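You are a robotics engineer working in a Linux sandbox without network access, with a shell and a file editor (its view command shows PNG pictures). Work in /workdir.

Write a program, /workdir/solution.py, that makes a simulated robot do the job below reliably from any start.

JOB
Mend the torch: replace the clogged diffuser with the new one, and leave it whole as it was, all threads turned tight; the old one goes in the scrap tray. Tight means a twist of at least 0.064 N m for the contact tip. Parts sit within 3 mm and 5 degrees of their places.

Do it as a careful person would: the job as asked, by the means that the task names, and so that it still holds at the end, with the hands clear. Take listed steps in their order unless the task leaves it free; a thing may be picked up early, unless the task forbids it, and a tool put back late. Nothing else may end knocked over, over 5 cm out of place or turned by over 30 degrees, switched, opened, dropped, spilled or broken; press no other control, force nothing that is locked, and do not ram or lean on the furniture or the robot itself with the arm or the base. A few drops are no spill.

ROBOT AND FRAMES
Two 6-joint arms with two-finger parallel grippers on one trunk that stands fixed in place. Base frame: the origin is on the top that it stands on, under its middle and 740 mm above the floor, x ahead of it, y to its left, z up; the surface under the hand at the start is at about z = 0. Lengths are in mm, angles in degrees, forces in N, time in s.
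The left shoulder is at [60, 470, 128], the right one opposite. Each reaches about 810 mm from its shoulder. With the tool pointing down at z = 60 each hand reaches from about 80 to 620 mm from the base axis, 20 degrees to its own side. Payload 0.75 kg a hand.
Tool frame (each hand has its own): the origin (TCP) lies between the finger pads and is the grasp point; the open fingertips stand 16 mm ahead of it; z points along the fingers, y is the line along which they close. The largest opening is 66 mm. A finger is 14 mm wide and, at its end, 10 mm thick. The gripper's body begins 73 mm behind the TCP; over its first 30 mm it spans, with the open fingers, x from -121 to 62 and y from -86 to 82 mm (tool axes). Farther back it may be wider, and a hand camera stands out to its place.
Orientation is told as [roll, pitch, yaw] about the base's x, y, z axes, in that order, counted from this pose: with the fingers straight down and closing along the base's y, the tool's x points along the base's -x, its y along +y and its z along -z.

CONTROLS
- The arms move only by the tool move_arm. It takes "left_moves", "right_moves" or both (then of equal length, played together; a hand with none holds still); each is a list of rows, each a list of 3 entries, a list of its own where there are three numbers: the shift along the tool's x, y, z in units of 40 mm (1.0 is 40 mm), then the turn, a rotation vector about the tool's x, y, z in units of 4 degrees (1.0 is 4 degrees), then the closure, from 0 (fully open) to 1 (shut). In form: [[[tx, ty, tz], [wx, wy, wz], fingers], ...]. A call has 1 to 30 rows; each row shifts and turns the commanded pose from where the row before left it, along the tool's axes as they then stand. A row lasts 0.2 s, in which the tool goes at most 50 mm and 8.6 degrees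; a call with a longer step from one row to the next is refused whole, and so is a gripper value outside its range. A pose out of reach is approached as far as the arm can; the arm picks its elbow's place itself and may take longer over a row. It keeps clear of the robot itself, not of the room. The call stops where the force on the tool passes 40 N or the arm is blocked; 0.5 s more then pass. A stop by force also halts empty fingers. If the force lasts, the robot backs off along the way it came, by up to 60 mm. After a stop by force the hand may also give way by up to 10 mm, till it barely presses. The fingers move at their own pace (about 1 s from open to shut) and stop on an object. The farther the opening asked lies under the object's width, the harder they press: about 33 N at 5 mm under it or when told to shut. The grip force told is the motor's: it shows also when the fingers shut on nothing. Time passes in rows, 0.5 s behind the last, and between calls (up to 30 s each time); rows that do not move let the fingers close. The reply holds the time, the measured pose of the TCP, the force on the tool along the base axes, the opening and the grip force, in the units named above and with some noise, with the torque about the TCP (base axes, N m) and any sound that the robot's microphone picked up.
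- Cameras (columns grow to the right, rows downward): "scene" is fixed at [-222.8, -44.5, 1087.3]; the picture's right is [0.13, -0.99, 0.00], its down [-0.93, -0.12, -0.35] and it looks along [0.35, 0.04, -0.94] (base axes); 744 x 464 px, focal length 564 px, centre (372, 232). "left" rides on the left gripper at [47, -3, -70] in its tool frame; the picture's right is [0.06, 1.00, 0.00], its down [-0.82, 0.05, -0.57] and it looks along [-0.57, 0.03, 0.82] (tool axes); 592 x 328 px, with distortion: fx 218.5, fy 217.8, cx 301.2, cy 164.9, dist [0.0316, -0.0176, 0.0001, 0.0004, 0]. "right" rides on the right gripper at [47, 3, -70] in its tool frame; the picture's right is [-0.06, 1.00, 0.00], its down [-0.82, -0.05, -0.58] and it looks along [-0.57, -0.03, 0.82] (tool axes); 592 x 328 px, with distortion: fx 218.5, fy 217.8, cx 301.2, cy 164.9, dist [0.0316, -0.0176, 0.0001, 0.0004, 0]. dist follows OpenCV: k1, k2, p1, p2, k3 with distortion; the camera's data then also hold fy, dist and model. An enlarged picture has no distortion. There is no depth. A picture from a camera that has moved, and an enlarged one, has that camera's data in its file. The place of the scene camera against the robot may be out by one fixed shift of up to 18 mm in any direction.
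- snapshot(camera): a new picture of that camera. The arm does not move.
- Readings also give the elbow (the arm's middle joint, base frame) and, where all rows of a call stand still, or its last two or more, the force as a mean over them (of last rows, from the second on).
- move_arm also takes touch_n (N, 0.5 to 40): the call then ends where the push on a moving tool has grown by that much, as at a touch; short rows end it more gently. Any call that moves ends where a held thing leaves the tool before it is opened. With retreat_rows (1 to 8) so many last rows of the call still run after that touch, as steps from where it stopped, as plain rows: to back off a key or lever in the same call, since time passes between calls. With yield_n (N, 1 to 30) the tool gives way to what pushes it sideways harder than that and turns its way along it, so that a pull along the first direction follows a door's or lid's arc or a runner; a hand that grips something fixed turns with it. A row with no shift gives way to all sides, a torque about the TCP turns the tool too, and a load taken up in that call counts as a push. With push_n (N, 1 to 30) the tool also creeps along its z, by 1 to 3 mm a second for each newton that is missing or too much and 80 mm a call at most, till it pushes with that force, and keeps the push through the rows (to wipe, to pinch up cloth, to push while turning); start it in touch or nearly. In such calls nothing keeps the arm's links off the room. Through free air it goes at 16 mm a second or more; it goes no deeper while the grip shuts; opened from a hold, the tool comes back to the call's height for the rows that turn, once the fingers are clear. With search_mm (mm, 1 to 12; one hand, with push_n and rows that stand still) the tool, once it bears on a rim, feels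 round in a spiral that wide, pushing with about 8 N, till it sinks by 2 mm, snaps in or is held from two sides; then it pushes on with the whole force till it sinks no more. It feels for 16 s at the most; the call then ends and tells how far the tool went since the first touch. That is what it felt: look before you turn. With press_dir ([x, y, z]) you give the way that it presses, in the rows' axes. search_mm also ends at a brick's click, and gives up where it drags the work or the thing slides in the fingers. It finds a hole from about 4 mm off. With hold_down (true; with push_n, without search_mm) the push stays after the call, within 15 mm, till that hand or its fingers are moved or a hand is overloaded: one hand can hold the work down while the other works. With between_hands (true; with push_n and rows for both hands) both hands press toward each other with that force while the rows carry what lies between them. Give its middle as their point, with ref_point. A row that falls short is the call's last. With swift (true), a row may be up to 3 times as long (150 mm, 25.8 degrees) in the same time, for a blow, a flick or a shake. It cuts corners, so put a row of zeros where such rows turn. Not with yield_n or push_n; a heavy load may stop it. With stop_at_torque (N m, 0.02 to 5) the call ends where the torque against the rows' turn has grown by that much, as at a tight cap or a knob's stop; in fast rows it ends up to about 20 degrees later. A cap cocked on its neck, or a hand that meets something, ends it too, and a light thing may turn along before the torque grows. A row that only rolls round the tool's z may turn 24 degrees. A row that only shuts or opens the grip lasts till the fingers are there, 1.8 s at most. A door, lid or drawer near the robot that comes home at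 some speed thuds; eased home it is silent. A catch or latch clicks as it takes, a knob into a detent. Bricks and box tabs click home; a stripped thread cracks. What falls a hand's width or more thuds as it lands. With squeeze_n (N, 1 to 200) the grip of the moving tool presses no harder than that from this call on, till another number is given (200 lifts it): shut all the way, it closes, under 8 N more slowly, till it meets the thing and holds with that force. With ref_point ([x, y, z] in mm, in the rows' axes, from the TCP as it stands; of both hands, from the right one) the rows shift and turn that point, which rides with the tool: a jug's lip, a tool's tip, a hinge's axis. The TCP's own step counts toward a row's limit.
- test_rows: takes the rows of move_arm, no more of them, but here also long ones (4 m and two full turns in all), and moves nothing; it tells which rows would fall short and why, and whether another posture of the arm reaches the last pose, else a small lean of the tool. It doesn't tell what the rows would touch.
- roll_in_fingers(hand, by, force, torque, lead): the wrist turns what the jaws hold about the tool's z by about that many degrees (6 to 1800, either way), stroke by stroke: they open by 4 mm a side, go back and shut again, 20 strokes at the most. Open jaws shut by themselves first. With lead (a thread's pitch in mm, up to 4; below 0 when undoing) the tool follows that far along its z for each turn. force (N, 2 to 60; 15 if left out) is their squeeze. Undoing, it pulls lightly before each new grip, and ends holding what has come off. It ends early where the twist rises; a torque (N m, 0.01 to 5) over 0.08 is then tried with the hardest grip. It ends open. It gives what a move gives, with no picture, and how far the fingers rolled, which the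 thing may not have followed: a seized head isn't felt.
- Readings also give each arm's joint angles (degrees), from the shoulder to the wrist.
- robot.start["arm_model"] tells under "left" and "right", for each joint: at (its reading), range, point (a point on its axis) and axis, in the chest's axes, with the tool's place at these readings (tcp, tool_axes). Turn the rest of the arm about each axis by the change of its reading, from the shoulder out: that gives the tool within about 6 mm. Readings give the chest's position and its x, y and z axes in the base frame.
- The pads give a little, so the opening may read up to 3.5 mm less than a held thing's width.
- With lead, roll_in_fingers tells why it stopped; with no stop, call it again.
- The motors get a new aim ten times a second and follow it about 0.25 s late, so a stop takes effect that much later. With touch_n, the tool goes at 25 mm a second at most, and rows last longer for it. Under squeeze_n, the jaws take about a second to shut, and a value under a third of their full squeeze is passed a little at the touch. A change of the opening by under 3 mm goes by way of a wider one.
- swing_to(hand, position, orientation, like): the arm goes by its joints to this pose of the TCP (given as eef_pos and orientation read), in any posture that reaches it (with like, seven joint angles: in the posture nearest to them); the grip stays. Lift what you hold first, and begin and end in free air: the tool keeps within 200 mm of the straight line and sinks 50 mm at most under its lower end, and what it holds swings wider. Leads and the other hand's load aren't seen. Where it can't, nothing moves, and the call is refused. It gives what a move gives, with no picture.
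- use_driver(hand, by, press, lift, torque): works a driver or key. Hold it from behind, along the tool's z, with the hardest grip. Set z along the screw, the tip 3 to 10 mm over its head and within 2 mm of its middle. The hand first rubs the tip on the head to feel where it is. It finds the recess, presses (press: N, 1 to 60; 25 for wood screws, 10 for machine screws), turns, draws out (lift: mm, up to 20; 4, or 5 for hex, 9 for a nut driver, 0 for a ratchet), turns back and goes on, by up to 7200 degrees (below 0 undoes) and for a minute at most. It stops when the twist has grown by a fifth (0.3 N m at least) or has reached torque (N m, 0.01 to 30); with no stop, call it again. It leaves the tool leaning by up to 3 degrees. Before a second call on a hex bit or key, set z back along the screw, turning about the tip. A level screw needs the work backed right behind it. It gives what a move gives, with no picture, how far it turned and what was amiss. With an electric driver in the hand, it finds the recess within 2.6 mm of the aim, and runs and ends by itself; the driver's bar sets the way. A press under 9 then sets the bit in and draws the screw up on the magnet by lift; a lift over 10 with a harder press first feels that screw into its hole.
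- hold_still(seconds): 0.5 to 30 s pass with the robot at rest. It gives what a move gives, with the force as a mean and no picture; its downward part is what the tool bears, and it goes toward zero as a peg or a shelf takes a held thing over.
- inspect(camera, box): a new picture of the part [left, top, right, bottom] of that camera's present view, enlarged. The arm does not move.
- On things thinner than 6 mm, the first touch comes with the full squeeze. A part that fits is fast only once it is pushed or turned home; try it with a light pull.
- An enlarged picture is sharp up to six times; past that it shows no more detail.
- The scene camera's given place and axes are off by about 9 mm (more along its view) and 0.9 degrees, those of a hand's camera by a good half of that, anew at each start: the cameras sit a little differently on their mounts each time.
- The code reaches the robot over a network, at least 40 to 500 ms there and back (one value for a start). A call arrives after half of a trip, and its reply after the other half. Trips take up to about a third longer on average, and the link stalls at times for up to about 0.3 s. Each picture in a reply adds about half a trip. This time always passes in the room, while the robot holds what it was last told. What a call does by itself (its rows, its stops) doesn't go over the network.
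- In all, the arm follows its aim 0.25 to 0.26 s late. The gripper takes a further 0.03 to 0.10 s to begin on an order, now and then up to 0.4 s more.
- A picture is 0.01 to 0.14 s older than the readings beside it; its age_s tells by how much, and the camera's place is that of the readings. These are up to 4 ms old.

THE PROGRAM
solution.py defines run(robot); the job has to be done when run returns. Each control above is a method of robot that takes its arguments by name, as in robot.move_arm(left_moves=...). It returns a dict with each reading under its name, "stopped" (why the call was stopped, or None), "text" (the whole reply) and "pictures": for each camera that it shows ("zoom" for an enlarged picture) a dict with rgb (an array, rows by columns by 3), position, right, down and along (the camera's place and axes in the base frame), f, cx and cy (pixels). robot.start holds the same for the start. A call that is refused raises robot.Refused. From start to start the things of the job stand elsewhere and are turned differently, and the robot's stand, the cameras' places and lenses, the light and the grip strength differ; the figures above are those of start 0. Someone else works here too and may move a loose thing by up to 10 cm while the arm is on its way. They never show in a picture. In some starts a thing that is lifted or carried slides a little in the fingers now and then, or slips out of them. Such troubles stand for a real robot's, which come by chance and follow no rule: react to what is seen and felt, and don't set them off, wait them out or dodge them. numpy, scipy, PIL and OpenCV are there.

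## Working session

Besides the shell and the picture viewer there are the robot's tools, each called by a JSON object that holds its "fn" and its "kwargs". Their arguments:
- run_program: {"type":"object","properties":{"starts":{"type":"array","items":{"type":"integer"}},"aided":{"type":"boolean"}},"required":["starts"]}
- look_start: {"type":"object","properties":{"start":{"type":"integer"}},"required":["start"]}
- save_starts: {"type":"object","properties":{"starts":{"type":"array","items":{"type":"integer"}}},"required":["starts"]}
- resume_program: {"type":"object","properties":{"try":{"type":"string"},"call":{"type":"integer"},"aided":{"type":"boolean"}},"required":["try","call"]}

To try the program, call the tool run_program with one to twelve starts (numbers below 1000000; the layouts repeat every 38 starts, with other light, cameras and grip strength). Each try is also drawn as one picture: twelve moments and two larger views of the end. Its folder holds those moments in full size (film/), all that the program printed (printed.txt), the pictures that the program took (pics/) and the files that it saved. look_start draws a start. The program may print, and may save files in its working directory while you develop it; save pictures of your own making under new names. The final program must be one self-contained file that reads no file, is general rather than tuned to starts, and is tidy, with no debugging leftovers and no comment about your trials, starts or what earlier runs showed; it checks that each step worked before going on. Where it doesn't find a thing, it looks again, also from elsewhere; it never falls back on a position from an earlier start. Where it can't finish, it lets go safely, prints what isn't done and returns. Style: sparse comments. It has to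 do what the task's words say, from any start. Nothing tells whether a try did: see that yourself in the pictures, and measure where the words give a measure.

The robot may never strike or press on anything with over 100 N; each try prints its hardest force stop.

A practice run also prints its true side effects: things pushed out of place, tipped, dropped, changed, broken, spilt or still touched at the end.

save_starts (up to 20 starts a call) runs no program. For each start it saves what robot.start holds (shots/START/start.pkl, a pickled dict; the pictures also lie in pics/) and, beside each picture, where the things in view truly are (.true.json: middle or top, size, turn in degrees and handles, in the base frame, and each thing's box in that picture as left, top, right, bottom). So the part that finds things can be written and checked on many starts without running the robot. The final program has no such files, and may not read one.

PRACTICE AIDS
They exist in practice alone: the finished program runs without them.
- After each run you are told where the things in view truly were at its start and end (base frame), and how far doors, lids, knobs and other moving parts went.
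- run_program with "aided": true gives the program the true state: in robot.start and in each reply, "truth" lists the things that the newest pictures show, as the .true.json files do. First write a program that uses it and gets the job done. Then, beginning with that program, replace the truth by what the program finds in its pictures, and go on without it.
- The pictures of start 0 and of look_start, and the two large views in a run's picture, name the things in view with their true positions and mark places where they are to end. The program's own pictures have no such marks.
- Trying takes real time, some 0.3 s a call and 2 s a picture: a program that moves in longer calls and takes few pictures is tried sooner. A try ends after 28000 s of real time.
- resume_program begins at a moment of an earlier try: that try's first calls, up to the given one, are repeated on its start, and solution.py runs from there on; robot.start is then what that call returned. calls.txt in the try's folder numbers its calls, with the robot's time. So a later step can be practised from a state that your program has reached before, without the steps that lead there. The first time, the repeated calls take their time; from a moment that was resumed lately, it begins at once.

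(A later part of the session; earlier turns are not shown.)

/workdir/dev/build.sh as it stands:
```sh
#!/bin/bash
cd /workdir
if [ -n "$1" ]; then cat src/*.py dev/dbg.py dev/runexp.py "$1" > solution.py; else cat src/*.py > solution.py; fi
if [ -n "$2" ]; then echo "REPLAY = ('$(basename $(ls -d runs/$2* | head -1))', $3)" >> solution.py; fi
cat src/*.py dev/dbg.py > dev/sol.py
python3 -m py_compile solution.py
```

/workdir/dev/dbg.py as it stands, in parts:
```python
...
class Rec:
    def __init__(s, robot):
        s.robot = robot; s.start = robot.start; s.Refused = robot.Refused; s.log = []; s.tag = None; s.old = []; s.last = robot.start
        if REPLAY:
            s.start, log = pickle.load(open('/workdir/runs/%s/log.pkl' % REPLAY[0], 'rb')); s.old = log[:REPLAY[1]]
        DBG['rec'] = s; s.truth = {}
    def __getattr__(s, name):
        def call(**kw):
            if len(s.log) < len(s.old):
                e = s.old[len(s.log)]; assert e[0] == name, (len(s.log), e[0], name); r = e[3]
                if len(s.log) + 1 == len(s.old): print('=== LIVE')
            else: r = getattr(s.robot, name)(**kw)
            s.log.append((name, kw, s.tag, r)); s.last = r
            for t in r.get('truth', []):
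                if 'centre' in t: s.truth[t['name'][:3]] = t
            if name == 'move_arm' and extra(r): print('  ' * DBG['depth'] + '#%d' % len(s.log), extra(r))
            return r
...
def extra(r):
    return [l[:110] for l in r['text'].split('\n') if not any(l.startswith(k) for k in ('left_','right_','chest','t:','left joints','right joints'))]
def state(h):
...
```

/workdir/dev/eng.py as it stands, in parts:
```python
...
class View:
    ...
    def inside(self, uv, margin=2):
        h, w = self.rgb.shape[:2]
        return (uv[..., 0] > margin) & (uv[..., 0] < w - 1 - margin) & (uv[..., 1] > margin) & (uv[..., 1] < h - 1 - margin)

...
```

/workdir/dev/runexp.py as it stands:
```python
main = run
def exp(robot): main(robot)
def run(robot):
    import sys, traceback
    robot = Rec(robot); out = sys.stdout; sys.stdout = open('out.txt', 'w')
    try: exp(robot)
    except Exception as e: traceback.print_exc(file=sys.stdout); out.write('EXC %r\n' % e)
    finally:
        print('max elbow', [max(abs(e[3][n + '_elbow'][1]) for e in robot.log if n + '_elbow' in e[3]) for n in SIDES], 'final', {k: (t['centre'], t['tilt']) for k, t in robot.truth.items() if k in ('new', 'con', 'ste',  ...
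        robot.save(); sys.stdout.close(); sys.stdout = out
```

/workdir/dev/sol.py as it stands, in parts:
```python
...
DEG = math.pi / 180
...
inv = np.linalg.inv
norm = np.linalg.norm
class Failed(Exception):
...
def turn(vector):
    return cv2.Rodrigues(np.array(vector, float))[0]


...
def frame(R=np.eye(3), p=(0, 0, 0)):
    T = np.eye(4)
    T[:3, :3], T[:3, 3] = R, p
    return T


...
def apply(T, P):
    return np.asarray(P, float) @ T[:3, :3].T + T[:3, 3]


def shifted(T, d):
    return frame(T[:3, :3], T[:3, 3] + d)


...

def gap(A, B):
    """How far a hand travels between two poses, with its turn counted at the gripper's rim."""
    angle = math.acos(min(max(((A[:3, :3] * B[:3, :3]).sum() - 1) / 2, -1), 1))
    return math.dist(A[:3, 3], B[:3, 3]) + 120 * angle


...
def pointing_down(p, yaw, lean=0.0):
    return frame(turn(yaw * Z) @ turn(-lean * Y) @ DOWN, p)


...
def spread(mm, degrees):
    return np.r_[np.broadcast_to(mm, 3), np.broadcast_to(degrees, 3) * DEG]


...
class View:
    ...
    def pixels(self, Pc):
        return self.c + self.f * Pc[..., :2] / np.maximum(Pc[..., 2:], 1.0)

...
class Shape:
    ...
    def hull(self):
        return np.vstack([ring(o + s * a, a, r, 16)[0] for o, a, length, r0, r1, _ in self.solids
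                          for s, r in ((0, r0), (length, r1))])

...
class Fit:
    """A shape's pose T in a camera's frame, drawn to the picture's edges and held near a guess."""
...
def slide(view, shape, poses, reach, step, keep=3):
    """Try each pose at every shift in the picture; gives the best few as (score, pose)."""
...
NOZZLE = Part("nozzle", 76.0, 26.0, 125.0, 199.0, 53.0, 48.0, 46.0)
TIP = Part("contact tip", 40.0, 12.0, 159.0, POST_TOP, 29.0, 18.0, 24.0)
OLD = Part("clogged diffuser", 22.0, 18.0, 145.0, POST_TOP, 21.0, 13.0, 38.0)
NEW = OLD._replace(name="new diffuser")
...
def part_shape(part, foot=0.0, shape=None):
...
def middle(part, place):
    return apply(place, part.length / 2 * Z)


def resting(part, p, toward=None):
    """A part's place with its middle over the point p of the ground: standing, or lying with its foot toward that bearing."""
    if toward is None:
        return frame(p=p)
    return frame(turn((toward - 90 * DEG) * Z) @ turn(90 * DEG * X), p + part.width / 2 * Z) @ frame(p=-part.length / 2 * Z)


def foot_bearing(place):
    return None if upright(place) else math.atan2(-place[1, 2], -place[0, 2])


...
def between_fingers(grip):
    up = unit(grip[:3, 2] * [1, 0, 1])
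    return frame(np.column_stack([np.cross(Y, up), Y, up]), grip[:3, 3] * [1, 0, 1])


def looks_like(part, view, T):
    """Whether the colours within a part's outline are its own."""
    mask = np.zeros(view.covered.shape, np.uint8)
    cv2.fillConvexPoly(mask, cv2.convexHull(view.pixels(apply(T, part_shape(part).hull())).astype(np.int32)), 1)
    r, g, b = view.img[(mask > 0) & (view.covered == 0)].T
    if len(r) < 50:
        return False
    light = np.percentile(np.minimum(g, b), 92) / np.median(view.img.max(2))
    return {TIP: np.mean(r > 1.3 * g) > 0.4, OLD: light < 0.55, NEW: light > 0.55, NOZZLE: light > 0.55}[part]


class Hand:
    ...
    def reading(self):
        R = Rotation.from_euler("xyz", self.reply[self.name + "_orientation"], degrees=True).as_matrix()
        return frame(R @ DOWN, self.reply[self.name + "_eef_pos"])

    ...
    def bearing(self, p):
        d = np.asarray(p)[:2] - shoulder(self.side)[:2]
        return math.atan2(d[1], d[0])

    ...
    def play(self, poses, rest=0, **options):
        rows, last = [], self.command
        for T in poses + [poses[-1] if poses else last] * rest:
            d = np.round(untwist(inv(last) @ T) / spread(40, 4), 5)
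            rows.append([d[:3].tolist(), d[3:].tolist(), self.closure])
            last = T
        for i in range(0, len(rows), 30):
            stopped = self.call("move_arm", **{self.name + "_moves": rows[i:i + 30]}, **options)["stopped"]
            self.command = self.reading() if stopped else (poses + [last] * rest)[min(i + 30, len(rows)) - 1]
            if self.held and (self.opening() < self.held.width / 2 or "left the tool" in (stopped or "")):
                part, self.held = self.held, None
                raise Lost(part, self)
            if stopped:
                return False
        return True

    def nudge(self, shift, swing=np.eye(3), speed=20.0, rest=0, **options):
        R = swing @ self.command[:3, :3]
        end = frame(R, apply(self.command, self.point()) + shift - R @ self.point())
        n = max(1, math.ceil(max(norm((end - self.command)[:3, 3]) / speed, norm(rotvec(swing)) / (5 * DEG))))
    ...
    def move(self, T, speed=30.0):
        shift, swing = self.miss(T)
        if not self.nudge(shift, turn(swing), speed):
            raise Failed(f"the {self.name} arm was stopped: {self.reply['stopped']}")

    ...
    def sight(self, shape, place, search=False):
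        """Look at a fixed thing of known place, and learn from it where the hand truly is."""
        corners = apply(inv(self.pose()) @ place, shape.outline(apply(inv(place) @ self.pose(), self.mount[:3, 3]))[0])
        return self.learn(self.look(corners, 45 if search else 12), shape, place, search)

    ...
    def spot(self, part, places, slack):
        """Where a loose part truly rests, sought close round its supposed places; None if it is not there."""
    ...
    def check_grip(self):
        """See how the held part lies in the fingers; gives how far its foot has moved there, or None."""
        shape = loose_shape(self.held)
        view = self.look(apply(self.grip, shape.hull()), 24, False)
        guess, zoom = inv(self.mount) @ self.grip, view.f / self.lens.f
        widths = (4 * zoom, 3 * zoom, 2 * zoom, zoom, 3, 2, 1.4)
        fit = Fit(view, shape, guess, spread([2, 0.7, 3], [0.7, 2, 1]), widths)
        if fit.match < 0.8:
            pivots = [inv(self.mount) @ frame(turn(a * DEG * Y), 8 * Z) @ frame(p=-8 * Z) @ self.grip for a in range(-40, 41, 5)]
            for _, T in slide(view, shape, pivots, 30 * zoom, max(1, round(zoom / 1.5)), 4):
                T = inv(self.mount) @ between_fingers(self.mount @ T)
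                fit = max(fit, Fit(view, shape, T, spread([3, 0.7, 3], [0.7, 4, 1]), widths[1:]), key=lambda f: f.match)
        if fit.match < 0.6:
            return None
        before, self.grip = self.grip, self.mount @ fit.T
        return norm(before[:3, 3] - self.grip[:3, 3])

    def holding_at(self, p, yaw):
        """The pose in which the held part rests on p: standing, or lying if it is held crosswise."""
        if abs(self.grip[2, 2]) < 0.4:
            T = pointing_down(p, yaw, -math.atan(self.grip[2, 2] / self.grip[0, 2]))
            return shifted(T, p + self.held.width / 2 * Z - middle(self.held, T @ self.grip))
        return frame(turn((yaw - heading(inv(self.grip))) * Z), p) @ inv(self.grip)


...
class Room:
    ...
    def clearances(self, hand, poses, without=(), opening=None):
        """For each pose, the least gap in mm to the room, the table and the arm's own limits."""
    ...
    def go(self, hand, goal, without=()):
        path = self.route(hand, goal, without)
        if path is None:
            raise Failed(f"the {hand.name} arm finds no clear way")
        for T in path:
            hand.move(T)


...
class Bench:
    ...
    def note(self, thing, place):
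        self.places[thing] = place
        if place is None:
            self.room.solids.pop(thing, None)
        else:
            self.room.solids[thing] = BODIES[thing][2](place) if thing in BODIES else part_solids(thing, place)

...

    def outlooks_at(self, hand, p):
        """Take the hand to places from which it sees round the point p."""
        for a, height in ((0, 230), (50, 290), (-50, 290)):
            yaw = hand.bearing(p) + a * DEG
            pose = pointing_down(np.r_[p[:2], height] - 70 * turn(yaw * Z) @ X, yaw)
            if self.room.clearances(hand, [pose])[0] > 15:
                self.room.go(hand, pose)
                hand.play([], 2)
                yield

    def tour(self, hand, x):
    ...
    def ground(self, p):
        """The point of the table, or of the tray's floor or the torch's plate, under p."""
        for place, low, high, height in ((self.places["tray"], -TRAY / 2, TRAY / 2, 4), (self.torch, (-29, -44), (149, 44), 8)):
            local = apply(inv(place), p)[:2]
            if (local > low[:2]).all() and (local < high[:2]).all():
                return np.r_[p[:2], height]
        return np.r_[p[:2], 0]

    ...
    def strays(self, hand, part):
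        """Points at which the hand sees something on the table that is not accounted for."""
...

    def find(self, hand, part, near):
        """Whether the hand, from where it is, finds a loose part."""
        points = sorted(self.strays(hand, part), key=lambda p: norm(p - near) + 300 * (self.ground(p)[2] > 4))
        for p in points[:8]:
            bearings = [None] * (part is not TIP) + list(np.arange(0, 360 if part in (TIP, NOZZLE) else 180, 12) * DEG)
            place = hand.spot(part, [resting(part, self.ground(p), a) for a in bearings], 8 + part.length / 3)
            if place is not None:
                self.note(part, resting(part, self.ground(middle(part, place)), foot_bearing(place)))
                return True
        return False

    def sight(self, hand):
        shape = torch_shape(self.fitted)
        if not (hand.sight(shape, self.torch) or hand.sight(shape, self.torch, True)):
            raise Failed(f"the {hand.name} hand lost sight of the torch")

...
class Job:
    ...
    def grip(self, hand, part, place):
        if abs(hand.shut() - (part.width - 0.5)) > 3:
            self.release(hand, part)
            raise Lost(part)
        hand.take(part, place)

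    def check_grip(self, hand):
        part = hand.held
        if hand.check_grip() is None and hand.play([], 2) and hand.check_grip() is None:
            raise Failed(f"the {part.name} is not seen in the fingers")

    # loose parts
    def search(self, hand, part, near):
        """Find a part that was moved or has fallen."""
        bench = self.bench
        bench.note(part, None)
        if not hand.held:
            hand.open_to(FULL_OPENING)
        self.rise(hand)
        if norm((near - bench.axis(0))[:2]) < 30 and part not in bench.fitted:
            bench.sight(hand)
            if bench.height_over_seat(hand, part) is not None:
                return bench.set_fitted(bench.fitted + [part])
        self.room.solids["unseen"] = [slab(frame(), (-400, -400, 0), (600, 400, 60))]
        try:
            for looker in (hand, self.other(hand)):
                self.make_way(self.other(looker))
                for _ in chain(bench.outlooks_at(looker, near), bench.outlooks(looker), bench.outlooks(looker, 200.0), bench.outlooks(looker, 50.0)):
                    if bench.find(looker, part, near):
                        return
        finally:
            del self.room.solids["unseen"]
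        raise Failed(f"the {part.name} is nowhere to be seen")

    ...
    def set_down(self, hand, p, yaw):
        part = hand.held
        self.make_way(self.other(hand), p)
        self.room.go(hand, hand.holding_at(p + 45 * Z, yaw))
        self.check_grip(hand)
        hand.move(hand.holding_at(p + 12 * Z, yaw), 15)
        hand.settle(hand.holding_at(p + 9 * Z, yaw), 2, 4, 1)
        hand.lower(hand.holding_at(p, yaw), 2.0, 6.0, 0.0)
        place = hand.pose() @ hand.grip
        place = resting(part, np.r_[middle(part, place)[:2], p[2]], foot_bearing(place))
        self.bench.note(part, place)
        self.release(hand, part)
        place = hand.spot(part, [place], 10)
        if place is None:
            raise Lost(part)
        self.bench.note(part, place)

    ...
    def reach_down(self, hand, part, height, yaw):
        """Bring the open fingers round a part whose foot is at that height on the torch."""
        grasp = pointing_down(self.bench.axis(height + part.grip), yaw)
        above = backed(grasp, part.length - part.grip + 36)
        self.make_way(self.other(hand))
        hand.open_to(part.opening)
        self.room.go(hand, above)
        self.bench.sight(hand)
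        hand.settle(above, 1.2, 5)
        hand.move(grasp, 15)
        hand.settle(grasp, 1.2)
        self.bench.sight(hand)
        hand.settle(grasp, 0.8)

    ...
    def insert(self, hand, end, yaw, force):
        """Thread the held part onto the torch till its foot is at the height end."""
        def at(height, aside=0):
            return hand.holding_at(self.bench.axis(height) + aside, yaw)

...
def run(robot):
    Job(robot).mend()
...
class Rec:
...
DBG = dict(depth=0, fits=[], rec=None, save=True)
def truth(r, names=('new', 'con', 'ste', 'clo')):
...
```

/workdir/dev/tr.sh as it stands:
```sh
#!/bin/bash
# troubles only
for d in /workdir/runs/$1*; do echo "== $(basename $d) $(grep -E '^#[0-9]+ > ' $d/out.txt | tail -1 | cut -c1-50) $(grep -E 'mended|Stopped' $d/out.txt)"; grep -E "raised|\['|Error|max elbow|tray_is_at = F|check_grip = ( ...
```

View /workdir/pics/t.png

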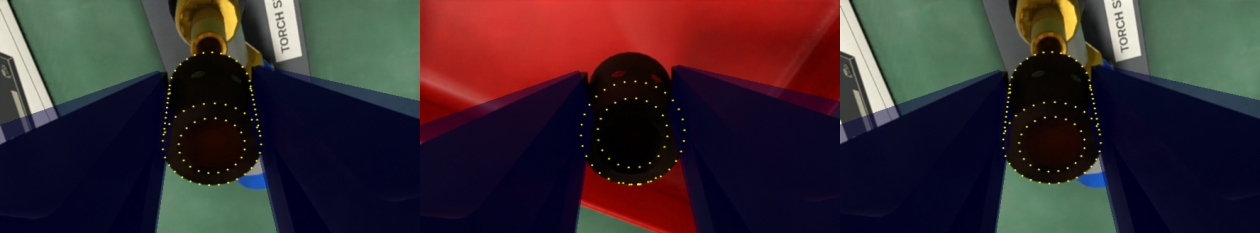

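```bash
cd /workdir && cat dev/offline.py; cat > dev/t4.py <<'EOF'
import sys, glob, io, contextlib, pickle
sys.path.insert(0, '/workdir/dev')
import sol
from sol import *
DBG['save'] = False
rows = []
old = sol.looks_like
def ll(part, view, T):
    mask = np.zeros(view.covered.shape, np.uint8)
    cv2.fillConvexPoly(mask, cv2.convexHull(view.pixels(apply(T, part_shape(part).hull())).astype(np.int32)), 1)
    px = view.img[(mask > 0) & (view.covered == 0)] + 1
    r, g, b = px.T
    light = np.percentile(np.minimum(g, b), 92) / np.median(view.img.max(2))
    tr = DBG['rec'].truth.get({NEW: 'new', OLD: 'clo', NOZZLE: 'ste', TIP: 'con'}[part])
    err = norm(middle(part, view.T @ T) - tr['centre']) if tr else -1
    bright = px[px.sum(1) > np.median(px.sum(1))]
    rows.append((part.name, len(DBG['rec'].log), light, np.median(r / b), np.median(r / g), np.median(bright[:, 0] / bright[:, 2]), np.median(bright[:, 0] / bright[:, 1]), err))
    return old(part, view, T)
sol.looks_like = ll
class Dummy:
    start = None
    class Refused(Exception): pass
for d in sys.argv[1:]:
    sol.REPLAY = (d.split('/')[-1], 10000); rows = []
    with contextlib.redirect_stdout(io.StringIO()):
        try: sol.run(Rec(Dummy))
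        except Exception as e: print(e)
    for name in ('new diffuser', 'clogged diffuser', 'nozzle'):
        for good in (True, False):
            A = np.array([r[2:] for r in rows if r[0] == name and (r[-1] < 20) == good])
            if len(A): print(d[-7:], name[:6], 'good' if good else 'BAD ', len(A), np.array2string(A.min(0), precision=2), np.array2string(A.max(0), precision=2))
EOF
(python3 dev/t4.py runs/026_start{2,3,4,6,7,9} > /tmp/a.txt 2>&1 &) ; python3 dev/t4.py runs/026_start{11,12,13,14,16,17} > /tmp/b.txt 2>&1; sleep 20; cat /tmp/a.txt /tmp/b.txt | sort -k2,3
```

```text
import sys, os, glob, types
def offline(run, n=10**6, path='/workdir/solution.py', fn='exp'):
    d = sorted(glob.glob('/workdir/runs/' + run + '*'))[0]
    m = types.ModuleType('m'); sys.modules['m'] = m; exec(compile(open(path).read(), path, 'exec'), m.__dict__)
    m.REPLAY = (os.path.basename(d), n)
    class End(BaseException): pass
    class Fake:
        start = None
        class Refused(Exception): pass
        def __getattr__(s, k): raise End()
    os.makedirs('/workdir/tmp', exist_ok=True); os.chdir('/workdir/tmp')
    r = m.Rec(Fake())
    try: getattr(m, fn)(r)
    except End: print('(log ended)')
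    return m, r
if __name__ == '__main__': offline(sys.argv[1], int(sys.argv[2]) if len(sys.argv) > 2 else 10**6)
_start2 clogge good 1 [ 0.15  7.    4.6   2.6   1.68 10.93] [ 0.15  7.    4.6   2.6   1.68 10.93]
_start3 clogge good 1 [0.14 8.   6.33 2.62 1.64 5.09] [0.14 8.   6.33 2.62 1.64 5.09]
_start4 clogge good 1 [0.15 3.   1.94 2.53 1.65 3.84] [0.15 3.   1.94 2.53 1.65 3.84]
_start6 clogge good 1 [0.27 2.79 2.19 1.95 1.42 3.02] [0.27 2.79 2.19 1.95 1.42 3.02]
_start7 clogge good 1 [0.14 4.7  3.   3.   1.74 7.3 ] [0.14 4.7  3.   3.   1.74 7.3 ]
_start9 clogge good 1 [0.27 2.29 1.64 1.91 1.42 7.63] [0.27 2.29 1.64 1.91 1.42 7.63]
start11 clogge good 1 [0.16 8.   6.25 2.5  1.61 1.84] [0.16 8.   6.25 2.5  1.61 1.84]
start12 clogge good 1 [ 0.15  6.25  4.2   2.44  1.58 12.21] [ 0.15  6.25  4.2   2.44  1.58 12.21]
start13 clogge good 1 [0.15 4.   2.73 2.53 1.6  2.96] [0.15 4.   2.73 2.53 1.6  2.96]
start14 clogge good 1 [0.27 3.45 2.26 2.2  1.48 6.85] [0.27 3.45 2.26 2.2  1.48 6.85]
start16 clogge good 1 [ 0.16  4.14  2.77  2.5   1.59 10.66] [ 0.16  4.14  2.77  2.5   1.59 10.66]
start17 clogge good 1 [0.16 5.67 4.2  2.46 1.59 7.54] [0.16 5.67 4.2  2.46 1.59 7.54]
_start2 new di good 4 [2.17 1.2  0.98 1.1  1.   7.62] [3.8  1.33 1.04 1.27 1.08 8.23]
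_start3 new di good 4 [2.22 1.17 0.92 1.13 0.96 1.25] [2.66 1.31 0.96 1.29 1.03 4.25]
_start4 new di good 3 [2.17 1.19 0.97 1.13 1.03 2.53] [2.97 1.25 1.03 1.18 1.03 2.85]
_start6 new di good 3 [1.88 1.13 0.92 1.12 1.   2.61] [2.88 1.2  0.97 1.19 1.01 3.09]
_start7 new di good 3 [1.64 1.3  1.07 1.25 1.07 8.53] [2.69 1.35 1.07 1.3  1.08 9.5 ]
_start9 new di BAD  2 [  0.93   1.84   1.25   1.81   1.24 181.04] [  0.93   1.84   1.25   1.81   1.24 181.05]
_start9 new di good 1 [2.24 1.3  1.03 1.09 1.02 5.88] [2.24 1.3  1.03 1.09 1.02 5.88]
start11 new di good 3 [2.09 1.19 1.03 1.18 1.04 0.68] [2.34 1.33 1.04 1.3  1.05 1.09]
start12 new di good 3 [1.99 1.23 0.86 1.12 0.91 7.43] [3.54 1.25 0.9  1.21 1.01 7.92]
start13 new di good 3 [1.84 1.14 1.01 1.11 1.01 6.97] [3.03 1.19 1.02 1.17 1.01 7.68]
start14 new di good 3 [2.12 1.05 0.99 1.05 1.   8.08] [4.47 1.12 1.   1.1  1.01 8.66]
start16 new di good 3 [2.11 1.14 1.01 1.12 1.01 9.58] [ 2.5   1.23  1.01  1.17  1.02 10.1 ]
start17 new di good 3 [2.55 1.08 0.99 1.08 1.   6.42] [2.97 1.14 1.   1.12 1.   6.8 ]
_start2 nozzle good 4 [1.3  1.   0.79 1.02 0.82 3.61] [1.67 1.04 0.84 1.03 0.85 5.3 ]
_start3 nozzle good 4 [1.3  1.06 0.86 1.05 0.85 8.45] [2.09 1.07 0.86 1.06 0.86 9.74]
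_start4 nozzle good 4 [1.   1.09 0.85 1.09 0.83 6.41] [1.89 1.11 0.85 1.1  0.9  8.22]
_start6 nozzle good 4 [1.05 1.06 0.81 1.08 0.83 5.6 ] [1.65 1.11 0.87 1.09 0.88 6.53]
_start7 nozzle good 4 [1.43 1.11 0.83 1.09 0.81 2.98] [2.2  1.13 0.85 1.11 0.87 6.9 ]
_start9 nozzle good 1 [1.4  0.98 0.81 1.01 0.83 8.58] [1.4  0.98 0.81 1.01 0.83 8.58]
start11 nozzle good 4 [1.11 0.97 0.76 0.97 0.77 3.93] [1.98 0.98 0.77 1.   0.84 4.67]
start12 nozzle good 4 [1.32 0.97 0.81 0.97 0.8  6.74] [2.1  0.97 0.81 0.97 0.82 7.28]
start13 nozzle good 4 [1.29 1.02 0.83 1.   0.82 1.56] [2.28 1.02 0.83 1.02 0.84 4.67]
start14 nozzle good 4 [1.25 1.   0.75 0.99 0.77 5.44] [2.15 1.   0.77 1.   0.8  6.46]
start16 nozzle good 4 [1.27 0.98 0.77 0.97 0.77 6.3 ] [2.32 0.99 0.78 0.99 0.81 6.88]
start17 nozzle good 4 [1.14 0.96 0.76 0.97 0.79 8.66] [1.68 0.98 0.81 0.99 0.83 8.77]
```

```bash
cd /workdir && cat > dev/ed.py <<'EOF'
def sub(f, a, b):
    f = f if '/' in f else __import__('glob').glob('/workdir/src/%s_*.py' % f)[0]
    s = open(f).read(); assert s.count(a) == 1, (f, a[:60], s.count(a)); open(f, 'w').write(s.replace(a, b))
EOF
python3 - <<'EOF'
import sys; sys.path.insert(0, '/workdir/dev')
from ed import sub
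sub('a', '''def gap(A, B):
    """How far a hand travels between two poses, with its turn counted at the gripper's rim."""
    angle = math.acos(min(max(((A[:3, :3] * B[:3, :3]).sum() - 1) / 2, -1), 1))
    return math.dist(A[:3, 3], B[:3, 3]) + 120 * angle
''', '''def angle_between(A, B):
    return math.acos(min(max(((A[:3, :3] * B[:3, :3]).sum() - 1) / 2, -1), 1))


def gap(A, B):
    """How far a hand travels between two poses, with its turn counted at the gripper's rim."""
    return math.dist(A[:3, 3], B[:3, 3]) + 120 * angle_between(A, B)
''')
sub('d', '''    r, g, b = view.img[(mask > 0) & (view.covered == 0)].T
    if len(r) < 50:
        return False
    light = np.percentile(np.minimum(g, b), 92) / np.median(view.img.max(2))
    return {TIP: np.mean(r > 1.3 * g) > 0.4, OLD: light < 0.55, NEW: light > 0.55, NOZZLE: light > 0.55}[part]
''', '''    inside = view.img[(mask > 0) & (view.covered == 0)] + 1
    if len(inside) < 50:
        return False
    light = np.percentile(inside[:, 1:].min(1), 92) / np.median(view.img.max(2))
    r, g, b = np.median(inside[inside.sum(1) >= np.median(inside.sum(1))], 0)
    return {TIP: 1.3 * g < r < 2.6 * g and g > 1.15 * b, OLD: light < 0.6 and r > 1.1 * g,
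            NEW: light > 1.0 and r < 1.55 * b, NOZZLE: light > 0.7 and r < 1.45 * b}[part]
''')
sub('d', '''            if stopped:
                return False
        return True
''', '''            if stopped:
                return False
            if "out of reach" in self.reply["text"] and angle_between(self.command, self.reading()) > 6 * DEG:
                self.command = self.reading()
                raise Failed(f"a pose is out of the {self.name} arm's reach")
        return True
''')
sub('d', '''        fit = Fit(view, shape, guess, spread([2, 0.7, 3], [0.7, 2, 1]), widths)
        if fit.match < 0.8:
            pivots = [inv(self.mount) @ frame(turn(a * DEG * Y), 8 * Z) @ frame(p=-8 * Z) @ self.grip for a in range(-40, 41, 5)]
            for _, T in slide(view, shape, pivots, 30 * zoom, max(1, round(zoom / 1.5)), 4):
                T = inv(self.mount) @ between_fingers(self.mount @ T)
                fit = max(fit, Fit(view, shape, T, spread([3, 0.7, 3], [0.7, 4, 1]), widths[1:]), key=lambda f: f.match)
        if fit.match < 0.6:
            return None
        before, self.grip = self.grip, self.mount @ fit.T
        return norm(before[:3, 3] - self.grip[:3, 3])
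''', '''        fits = [Fit(view, shape, guess, spread([2, 0.7, 3], [0.7, 2, 1]), widths)]
        if fits[0].match < 0.8:
            down = self.pose()[2, :3] * [-1, 0, -1]
            pivots = [frame(turn(a * DEG * Y), 8 * Z) @ frame(p=-8 * Z) @ self.grip for a in range(-40, 41, 5)]
            starts = [self.mount @ T for _, T in slide(view, shape, [inv(self.mount) @ T for T in pivots], 30 * zoom, max(1, round(zoom / 1.5)), 4)]
            for T in starts + [shifted(self.grip, d * down) for d in (4, 8, 12, 16)]:
                fits.append(Fit(view, shape, inv(self.mount) @ between_fingers(T), spread([3, 0.7, 3], [0.7, 3, 1]), widths[1:]))
        merit, fit = max(((f.match - 0.003 * gap(f.T, guess) ** 0.9, f) for f in fits), key=lambda e: e[0])
        if merit < 0.6:
            return None
        before, self.grip = self.grip, self.mount @ fit.T
        return gap(before, self.grip)
''')
sub('i', '''        part = hand.held
        if hand.check_grip() is None and hand.play([], 2) and hand.check_grip() is None:
            raise Failed(f"the {part.name} is not seen in the fingers")
''', '''        """How far the held part has moved in the fingers; the clogged diffuser, too dark to see well, is only felt."""
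        if hand.held is OLD:
            return 0.0
        for _ in range(2):
            moved = hand.check_grip()
            if moved is not None:
                return moved
            hand.play([], 2)
        raise Failed(f"the {hand.held.name} is not seen in the fingers")

    def keep_grip(self, hand):
        if self.check_grip(hand) > 16:
            raise Failed(f"the {hand.held.name} has shifted in the fingers")
''')
sub('i', '''        self.room.go(hand, hand.holding_at(p + 45 * Z, yaw))
        self.check_grip(hand)
''', '''        self.room.go(hand, hand.holding_at(p + 45 * Z, yaw))
        self.keep_grip(hand)
''')
sub('i', '''            self.bench.sight(hand)
            self.check_grip(hand)
            hand.move(at(mouth + 9), 10)
''', '''            self.bench.sight(hand)
            self.keep_grip(hand)
            hand.move(at(mouth + 9), 10)
''')
sub('g', '''    def find(self, hand, part, near):
        """Whether the hand, from where it is, finds a loose part."""
        points = sorted(self.strays(hand, part), key=lambda p: norm(p - near) + 300 * (self.ground(p)[2] > 4))
        for p in points[:8]:
            bearings = [None] * (part is not TIP) + list(np.arange(0, 360 if part in (TIP, NOZZLE) else 180, 12) * DEG)
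            place = hand.spot(part, [resting(part, self.ground(p), a) for a in bearings], 8 + part.length / 3)
            if place is not None:
                self.note(part, resting(part, self.ground(middle(part, place)), foot_bearing(place)))
                return True
        return False
''', '''    def identify(self, hand, part, p):
        """The place of a part that stands or lies close to the point p, or None."""
        bearings = [None] + list(np.arange(0, 360 if part in (TIP, NOZZLE) else 180, 12) * DEG)
        place = hand.spot(part, [resting(part, self.ground(p), a) for a in bearings], 8 + part.length / 3)
        return None if place is None else resting(part, self.ground(middle(part, place)), foot_bearing(place))

    def find(self, hand, part, near):
        """Whether the hand sees a loose part from where it is, and again from a second place."""
        points = sorted(self.strays(hand, part), key=lambda p: norm(p - near) + 300 * (self.ground(p)[2] > 4))
        for first in [place for p in points[:6] if (place := self.identify(hand, part, p)) is not None]:
            for _ in self.outlooks_at(hand, middle(part, first), 170):
                second = self.identify(hand, part, middle(part, first))
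                if second is not None and norm(middle(part, second) - middle(part, first)) < 15:
                    self.note(part, second)
                    return True
        return False
''')
sub('g', '''    def outlooks_at(self, hand, p):
        """Take the hand to places from which it sees round the point p."""
        for a, height in ((0, 230), (50, 290), (-50, 290)):
            yaw = hand.bearing(p) + a * DEG
            pose = pointing_down(np.r_[p[:2], height] - 70 * turn(yaw * Z) @ X, yaw)
            if self.room.clearances(hand, [pose])[0] > 15:
                self.room.go(hand, pose)
                hand.play([], 2)
                yield
''', '''    def outlooks_at(self, hand, p, height):
        """Take the hand to two places from which it sees round the point p."""
        poses = [pointing_down(np.r_[p[:2], height + up] - 0.3 * (height + up) * turn(yaw * Z) @ X, yaw)
                 for up in (0, 50, 100) for yaw in hand.bearing(p) + np.array([0, 45, -45, 90, -90, 135, -135]) * DEG]
        poses = [T for T, room in zip(poses, self.room.clearances(hand, poses)) if room > 15 and gap(T, hand.pose()) > 40]
        for pose in poses[:2]:
            self.room.go(hand, pose)
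            hand.play([], 2)
            yield
''')
sub('i', "bench.outlooks_at(looker, near)", "bench.outlooks_at(looker, near, 230)")
sub('dev/dbg.py', "            if name == 'move_arm' and extra(r): print(", "            if name == 'move_arm' and extra(r) and extra(r) != s.said: s.said = extra(r); print(")
sub('dev/dbg.py', "s.truth = {}", "s.truth = {}; s.said = None")
sub('dev/dbg.py', "('left_','right_',", "('stops so far','left_','right_',")
EOF
python3 --version; dev/build.sh dev/e0.py && echo ok
```

```text
Python 3.13.15
ok
```

{"fn": "run_program", "kwargs": {"starts": [9,18,19,20,21,22,23,24,25,26,27,29], "aided": true}}

```text
start 9: the program ran to its end; ended at 586 s after 461 calls; force stops 0; side effects: none; picture: runs/027_start9/film.png
truly, at the start (base frame, mm): new diffuser middle [25.0, -229.0, 11.0], turned 125.0 degrees; steel gas nozzle middle [145.0, -10.0, 163.0], turned -90.0 degrees; scrap tray top [165.0, -270.0, 4.0], turned -90.0 degrees; scrap tray middle [165.0, -270.0, 15.0], turned -90.0 degrees; tip block middle [165.0, -140.0, 8.0], turned -90.0 degrees
truly, at the end (base frame, mm): new diffuser middle [145.0, -10.0, 156.0], turned 109.0 degrees; contact tip middle [145.0, -10.0, 179.0], turned -80.0 degrees; steel gas nozzle middle [145.0, -10.0, 163.0], turned -100.0 degrees; clogged diffuser middle [169.0, -274.0, 15.0], turned -125.0 degrees; scrap tray top [165.0, -270.0, 4.0], turned -90.0 degrees; leaflet middle [367.0, 51.0, 133.0], turned -94.0 degrees; scrap tray middle [165.0, -270.0, 15.0], turned -90.0 degrees; tip block middle [165.0, -140.0, 8.0], turned -90.0 degrees

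start 18: the program ran to its end; ended at 717 s after 579 calls; force stops 0; side effects: none; picture: runs/027_start18/film.png
truly, at the start (base frame, mm): new diffuser middle [201.0, -28.0, 11.0], turned -67.0 degrees; steel gas nozzle middle [55.0, -40.0, 163.0], turned 90.0 degrees; scrap tray top [148.0, 170.0, 4.0], turned -173.0 degrees
truly, at the end (base frame, mm): new diffuser middle [55.0, -40.0, 156.0], turned -51.0 degrees; contact tip middle [55.0, -40.0, 179.0], turned 148.0 degrees; steel gas nozzle middle [55.0, -41.0, 163.0], turned 161.0 degrees; clogged diffuser middle [153.0, 172.0, 15.0], turned 77.0 degrees; scrap tray top [148.0, 170.0, 4.0], turned -173.0 degrees; tip block middle [35.0, 90.0, 8.0], turned 90.0 degrees; scrap tray middle [148.0, 170.0, 15.0], turned -173.0 degrees; leaflet middle [-230.0, -150.0, 133.0], turned 71.0 degrees

start 19: the program ran to its end; ended at 625 s after 431 calls; force stops 0; side effects: none; picture: runs/027_start19/film.png
truly, at the start (base frame, mm): new diffuser middle [117.0, -84.0, 11.0], turned -175.0 degrees; contact tip middle [145.0, -10.0, 179.0], turned -90.0 degrees; steel gas nozzle middle [145.0, -10.0, 163.0], turned -90.0 degrees; scrap tray top [165.0, -270.0, 4.0], turned -90.0 degrees; scrap tray middle [165.0, -270.0, 15.0], turned -90.0 degrees; tip block middle [165.0, -140.0, 8.0], turned -90.0 degrees; leaflet middle [425.0, -22.0, 133.0], turned -109.0 degrees
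truly, at the end (base frame, mm): contact tip middle [145.0, -10.0, 179.0], turned -79.0 degrees; steel gas nozzle middle [145.0, -10.0, 163.0], turned -80.0 degrees; scrap tray middle [165.0, -270.0, 15.0], turned -90.0 degrees; tip block middle [165.0, -140.0, 8.0], turned -90.0 degrees; leaflet middle [425.0, -22.0, 133.0], turned -109.0 degrees

start 20: the program ran to its end; ended at 732 s after 440 calls; force stops 0; side effects: none; picture: runs/027_start20/film.png
truly, at the start (base frame, mm): new diffuser middle [183.0, 1.0, 11.0], turned -46.0 degrees; steel gas nozzle middle [105.0, -40.0, 163.0], turned 90.0 degrees; scrap tray top [219.0, 150.0, 4.0], turned -162.0 degrees; tip block middle [85.0, 90.0, 8.0], turned 90.0 degrees
truly, at the end (base frame, mm): contact tip middle [105.0, -40.0, 179.0], turned -157.0 degrees; steel gas nozzle middle [105.0, -40.0, 163.0], turned 92.0 degrees; clogged diffuser middle [221.0, 149.0, 15.0], turned 112.0 degrees; scrap tray top [219.0, 150.0, 4.0], turned -162.0 degrees; leaflet middle [-198.0, -110.0, 133.0], turned 93.0 degrees; tip block middle [85.0, 90.0, 8.0], turned 90.0 degrees; scrap tray middle [219.0, 150.0, 15.0], turned -162.0 degrees

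start 21: the program ran to its end; ended at 704 s after 442 calls; force stops 0; side effects: none; picture: runs/027_start21/film.png
truly, at the start (base frame, mm): new diffuser middle [99.0, -141.0, 11.0], turned -98.0 degrees; steel gas nozzle middle [145.0, -10.0, 163.0], turned -90.0 degrees; scrap tray top [165.0, -270.0, 4.0], turned -90.0 degrees; scrap tray middle [165.0, -270.0, 15.0], turned -90.0 degrees; leaflet middle [374.0, -28.0, 133.0], turned -100.0 degrees; tip block middle [165.0, -140.0, 8.0], turned -90.0 degrees
truly, at the end (base frame, mm): new diffuser middle [145.0, -10.0, 156.0], turned 179.0 degrees; contact tip middle [145.0, -10.0, 179.0], turned -82.0 degrees; steel gas nozzle middle [145.0, -10.0, 163.0], turned -99.0 degrees; clogged diffuser middle [164.0, -265.0, 15.0], turned 179.0 degrees; scrap tray top [165.0, -270.0, 4.0], turned -90.0 degrees; scrap tray middle [165.0, -270.0, 15.0], turned -90.0 degrees; tip block middle [165.0, -140.0, 8.0], turned -90.0 degrees

start 22: the program ran to its end; ended at 909 s after 598 calls; force stops 0; side effects: none; picture: runs/027_start22/film.png
truly, at the start (base frame, mm): new diffuser middle [158.0, 31.0, 11.0], turned -102.0 degrees; steel gas nozzle middle [55.0, -40.0, 163.0], turned 90.0 degrees; scrap tray top [35.0, 220.0, 4.0], turned 90.0 degrees; scrap tray middle [35.0, 220.0, 15.0], turned 90.0 degrees; tip block middle [35.0, 90.0, 8.0], turned 90.0 degrees
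truly, at the end (base frame, mm): new diffuser middle [55.0, -40.0, 156.0], turned -74.0 degrees; contact tip middle [55.0, -40.0, 179.0], turned 150.0 degrees; steel gas nozzle middle [55.0, -39.0, 163.0], turned 76.0 degrees; clogged diffuser middle [37.0, 219.0, 15.0], turned -5.0 degrees; scrap tray top [35.0, 220.0, 4.0], turned 90.0 degrees; scrap tray middle [35.0, 220.0, 15.0], turned 90.0 degrees; tip block middle [35.0, 90.0, 8.0], turned 90.0 degrees; leaflet middle [-187.0, -161.0, 133.0], turned 97.0 degrees

start 23: the program ran to its end; ended at 704 s after 544 calls; force stops 0; side effects: none; picture: runs/027_start23/film.png
truly, at the start (base frame, mm): new diffuser middle [189.0, 57.0, 11.0], turned 165.0 degrees; steel gas nozzle middle [55.0, 10.0, 163.0], turned 90.0 degrees; scrap tray top [35.0, 270.0, 4.0], turned 90.0 degrees; scrap tray middle [35.0, 270.0, 15.0], turned 90.0 degrees
truly, at the end (base frame, mm): contact tip middle [55.0, 10.0, 179.0], turned 110.0 degrees; steel gas nozzle middle [55.0, 11.0, 163.0], turned 111.0 degrees; clogged diffuser middle [31.0, 271.0, 15.0], turned 123.0 degrees; scrap tray top [35.0, 270.0, 4.0], turned 90.0 degrees; scrap tray middle [35.0, 270.0, 15.0], turned 90.0 degrees; tip block middle [35.0, 140.0, 8.0], turned 90.0 degrees; leaflet middle [-206.0, 27.0, 133.0], turned 75.0 degrees

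start 24: the program ran to its end; ended at 572 s after 416 calls; force stops 0; side effects: none; picture: runs/027_start24/film.png
truly, at the start (base frame, mm): new diffuser middle [79.0, -231.0, 11.0], turned -155.0 degrees; steel gas nozzle middle [145.0, -10.0, 163.0], turned -90.0 degrees; scrap tray top [48.0, -122.0, 4.0], turned 179.0 degrees; leaflet middle [346.0, -74.0, 133.0], turned -97.0 degrees; tip block middle [165.0, -140.0, 8.0], turned -90.0 degrees
truly, at the end (base frame, mm): new diffuser middle [145.0, -10.0, 156.0], turned -160.0 degrees; contact tip middle [145.0, -10.0, 179.0], turned -95.0 degrees; steel gas nozzle middle [145.0, -10.0, 163.0], turned -95.0 degrees; clogged diffuser middle [48.0, -123.0, 15.0], turned -93.0 degrees; scrap tray top [48.0, -122.0, 4.0], turned 179.0 degrees; scrap tray middle [48.0, -122.0, 15.0], turned 179.0 degrees; tip block middle [165.0, -140.0, 8.0], turned -90.0 degrees; leaflet middle [346.0, -74.0, 133.0], turned -97.0 degrees

start 25: the program ran to its end; ended at 772 s after 623 calls; force stops 0; side effects: none; picture: runs/027_start25/film.png
truly, at the start (base frame, mm): new diffuser middle [7.0, -141.0, 11.0], turned 46.0 degrees; steel gas nozzle middle [145.0, -10.0, 163.0], turned -90.0 degrees; scrap tray top [165.0, -270.0, 4.0], turned -90.0 degrees; scrap tray middle [165.0, -270.0, 15.0], turned -90.0 degrees; tip block middle [165.0, -140.0, 8.0], turned -90.0 degrees
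truly, at the end (base frame, mm): new diffuser middle [145.0, -10.0, 156.0], turned -63.0 degrees; contact tip middle [145.0, -10.0, 179.0], turned -82.0 degrees; steel gas nozzle middle [145.0, -10.0, 163.0], turned -151.0 degrees; clogged diffuser middle [166.0, -271.0, 15.0], turned -153.0 degrees; scrap tray top [165.0, -270.0, 4.0], turned -90.0 degrees; scrap tray middle [165.0, -270.0, 15.0], turned -90.0 degrees; tip block middle [165.0, -140.0, 8.0], turned -90.0 degrees; leaflet middle [364.0, 13.0, 133.0], turned -85.0 degrees

start 26: the program ran to its end; ended at 964 s after 685 calls; force stops 0; side effects: none; picture: runs/027_start26/film.png
truly, at the start (base frame, mm): new diffuser middle [156.0, 32.0, 11.0], turned 97.0 degrees; steel gas nozzle middle [55.0, 10.0, 163.0], turned 90.0 degrees; scrap tray top [173.0, 174.0, 4.0], turned 137.0 degrees; scrap tray middle [173.0, 174.0, 15.0], turned 137.0 degrees
truly, at the end (base frame, mm): new diffuser middle [55.0, 10.0, 156.0], turned -47.0 degrees; contact tip middle [55.0, 10.0, 179.0], turned 110.0 degrees; steel gas nozzle middle [-136.0, -176.0, 38.0], turned -52.0 degrees; clogged diffuser middle [177.0, 175.0, 15.0], turned 6.0 degrees; scrap tray top [173.0, 174.0, 4.0], turned 137.0 degrees; scrap tray middle [173.0, 174.0, 15.0], turned 137.0 degrees; leaflet middle [-221.0, 109.0, 133.0], turned 108.0 degrees; tip block middle [35.0, 140.0, 8.0], turned 90.0 degrees

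start 27: the program ran to its end; ended at 675 s after 480 calls; force stops 0; side effects: none; picture: runs/027_start27/film.png
truly, at the start (base frame, mm): new diffuser middle [25.0, -96.0, 11.0], turned 73.0 degrees; steel gas nozzle middle [145.0, -10.0, 163.0], turned -90.0 degrees; scrap tray middle [165.0, -270.0, 15.0], turned -90.0 degrees; tip block middle [165.0, -140.0, 8.0], turned -90.0 degrees
truly, at the end (base frame, mm): new diffuser middle [145.0, -10.0, 156.0], turned 37.0 degrees; contact tip middle [145.0, -10.0, 179.0], turned -81.0 degrees; steel gas nozzle middle [145.0, -11.0, 163.0], turned -90.0 degrees; scrap tray middle [165.0, -269.0, 15.0], turned -90.0 degrees; tip block middle [165.0, -140.0, 8.0], turned -90.0 degrees; leaflet middle [379.0, 51.0, 133.0], turned -71.0 degrees

start 29: the program ran to its end; ended at 708 s after 438 calls; force stops 0; side effects: none; picture: runs/027_start29/film.png
truly, at the start (base frame, mm): new diffuser middle [244.0, 101.0, 11.0], turned 8.0 degrees; steel gas nozzle middle [105.0, -40.0, 163.0], turned 90.0 degrees; scrap tray top [85.0, 220.0, 4.0], turned 90.0 degrees; scrap tray middle [85.0, 220.0, 15.0], turned 90.0 degrees; tip block middle [85.0, 90.0, 8.0], turned 90.0 degrees
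truly, at the end (base frame, mm): new diffuser middle [105.0, -40.0, 156.0], turned -12.0 degrees; contact tip middle [105.0, -40.0, 179.0], turned -166.0 degrees; steel gas nozzle middle [105.0, -40.0, 163.0], turned 91.0 degrees; clogged diffuser middle [87.0, 217.0, 15.0], turned 151.0 degrees; scrap tray top [85.0, 220.0, 4.0], turned 90.0 degrees; scrap tray middle [85.0, 220.0, 15.0], turned 90.0 degrees; tip block middle [85.0, 90.0, 8.0], turned 90.0 degrees; leaflet middle [-181.0, -69.0, 133.0], turned 95.0 degrees
```

```bash
cd /workdir && W=210 N=10 dev/tr.sh 027
```

```text
== 027_start18 #477 > slip_on(r,nozzle,18.00) t=610 The torch is mended.
#275 pick raised Lost('the new diffuser was lost')
#275 slip_on raised Lost('the new diffuser was lost')
#302 ['left hand out of reach, approached as far as the arm can: row 14 (row 14: the arm is stretched; short by 5.0 m']
max elbow [488.9, 489.9] final {'new': ([55.0, -40.0, 156.0], 0), 'ste': ([55.0, -41.0, 163.0], 1), 'con': ([55.0, -40.0, 179.0], 0), 'clo': ([153.0, 172.0, 15.0], 0)}
== 027_start19 #363 > slip_on(l,nozzle,18.00) t=542 The torch is mended.
max elbow [488.2, 504.7] final {'new': ([145.0, -10.0, 156.0], 0), 'con': ([145.0, -10.0, 179.0], 0), 'ste': ([145.0, -10.0, 163.0], 0), 'clo': ([168.0, -270.0, 15.0], 0)}
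== 027_start20 #374 > slip_on(r,nozzle,18.00) t=637 The torch is mended.
#41 check_grip = 7.59 |  m0.96/100 grip [-1.9 -0.  51. ] [2.9 0.2]
#227 ['left hand out of reach, approached as far as the arm can: row 2 (row 2: joint 5 at its end (1 is at the should']
#227 insert raised Failed("a pose is out of the left arm's reach")
#227 slip_on raised Failed("a pose is out of the left arm's reach")
#231 ['left hand out of reach, approached as far as the arm can: row 12 (row 12: joint 5 at its end (1 is at the shou']
#231 insert raised Failed("a pose is out of the left arm's reach")
#231 slip_on raised Failed("a pose is out of the left arm's reach")
#265 ['left hand out of reach, approached as far as the arm can: row 5 (row 5: joint 5 at its end (1 is at the should']
max elbow [489.8, 488.5] final {'new': ([105.0, -40.0, 156.0], 0), 'ste': ([105.0, -40.0, 163.0], 1), 'con': ([105.0, -40.0, 179.0], 0), 'clo': ([221.0, 149.0, 15.0], 0)}
== 027_start21 #371 > slip_on(l,nozzle,18.00) t=607 The torch is mended.
#224 check_grip = 4.32 |  m0.81/58 grip [ 0.2  0.2 20.9] [-1.3  0.1]
#229 check_grip = 6.68 |  m0.91/58 grip [ 0.5  0.2 19.8] [ 0.9 -0.2]
max elbow [489.1, 502.7] final {'new': ([145.0, -10.0, 156.0], 0), 'ste': ([145.0, -10.0, 163.0], 0), 'con': ([145.0, -10.0, 179.0], 0), 'clo': ([164.0, -265.0, 15.0], 0)}
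== 027_start22 #554 > slip_on(r,nozzle,18.00) t=850 The torch is mended.
#540 check_grip = None |  m0.55/98 grip [ 0.9 -0.  51.4] [-0.  0.]
#542 check_grip = None |  m0.55/88 grip [ 0.9 -0.  51.4] [-0.  0.]
#543 pick raised Failed('the nozzle is not seen in the fingers')
#543 slip_on raised Failed('the nozzle is not seen in the fingers')
#545 check_grip = None |  m0.57/100 grip [ 0.9 -0.  51.4] [-0.  0.]
#547 check_grip = None |  m0.55/100 grip [ 0.9 -0.  51.4] [-0.  0.]
#548 slip_on raised Failed('the nozzle is not seen in the fingers')
#550 check_grip = None |  m0.60/43 grip [ 0.9 -0.  51.4] [-0.  0.]
#552 check_grip = None |  m0.61/44 grip [ 0.9 -0.  51.4] [-0.  0.]
#553 slip_on raised Failed('the nozzle is not seen in the fingers')
== 027_start23 #471 > slip_on(r,nozzle,18.00) t=616 The torch is mended.
max elbow [535.1, 490.3] final {'new': ([55.0, 10.0, 156.0], 0), 'ste': ([55.0, 11.0, 163.0], 1), 'con': ([55.0, 10.0, 179.0], 0), 'clo': ([31.0, 271.0, 15.0], 0)}
== 027_start24 #345 > slip_on(l,nozzle,18.00) t=492 The torch is mended.
max elbow [487.8, 497.0] final {'new': ([145.0, -10.0, 156.0], 0), 'ste': ([145.0, -10.0, 163.0], 0), 'con': ([145.0, -10.0, 179.0], 0), 'clo': ([48.0, -123.0, 15.0], 0)}
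== 027_start25 #558 > slip_on(l,nozzle,18.00) t=698 The torch is mended.
#212 check_grip = 11.26 |  m0.77/64 grip [-3.8  0.  25.7] [-1.7  0.5]
#270 check_grip = 4.63 |  m0.68/65 grip [-5.1 -0.2 29.6] [-3.8  0.2]
#312 check_grip = None |  m0.75/72 grip [-5.3 -0.  30.1] [-4.   0.1]
#314 check_grip = None |  m0.64/73 grip [-5.3 -0.  30.1] [-4.   0.1]
#315 insert raised Failed('the new diffuser is not seen in the fingers')
#315 slip_on raised Failed('the new diffuser is not seen in the fingers')
#317 check_grip = 77.39 |  m0.76/74 grip [-16.2   0.2  25. ] [26.2 -0.1]
#320 insert raised Failed('the right hand lost sight of the torch')
#320 slip_on raised Failed('the right hand lost sight of the torch')
#325 insert raised Failed('the right hand lost sight of the torch')
== 027_start26 #667 > let_go() t=934 Stopped because a pose is out of the right arm's reach. Not done: nozzle on, hands clear.
#310 check_grip = 4.02 |  m0.87/60 grip [-0.6  0.2 21.6] [-0.8 -0.2]
#541 pick raised Lost('the nozzle was lost')
#541 slip_on raised Lost('the nozzle was lost')
#562 pick raised Lost('the nozzle was lost')
#562 slip_on raised Lost('the nozzle was lost')
#583 pick raised Lost('the nozzle was lost')
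#583 slip_on raised Lost('the nozzle was lost')
#604 pick raised Lost('the nozzle was lost')
#604 slip_on raised Lost('the nozzle was lost')
#625 pick raised Lost('the nozzle was lost')
== 027_start27 #413 > slip_on(l,nozzle,18.00) t=592 The torch is mended.
#67 ['left hand out of reach, approached as far as the arm can: row 17 (row 17: joint 5 at its end (1 is at the shou']
#431 ['left hand out of reach, approached as far as the arm can: row 16 (row 16: joint 5 at its end (1 is at the shou']
max elbow [498.2, 502.1] final {'new': ([145.0, -10.0, 156.0], 0), 'ste': ([145.0, -11.0, 163.0], 2), 'con': ([145.0, -10.0, 179.0], 0), 'clo': ([164.0, -275.0, 15.0], 0)}
== 027_start29 #370 > slip_on(r,nozzle,18.00) t=614 The torch is mended.
max elbow [491.1, 488.2] final {'new': ([105.0, -40.0, 156.0], 0), 'ste': ([105.0, -40.0, 163.0], 0), 'con': ([105.0, -40.0, 179.0], 0), 'clo': ([87.0, 217.0, 15.0], 0)}
== 027_start9 #388 > slip_on(l,nozzle,18.00) t=510 The torch is mended.
#61 ['left hand out of reach, approached as far as the arm can: row 22 (row 22: joint 5 at its end (1 is at the shou']
max elbow [491.0, 508.8] final {'new': ([145.0, -10.0, 156.0], 0), 'ste': ([145.0, -10.0, 163.0], 0), 'con': ([145.0, -10.0, 179.0], 0), 'clo': ([169.0, -274.0, 15.0], 0)}
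```

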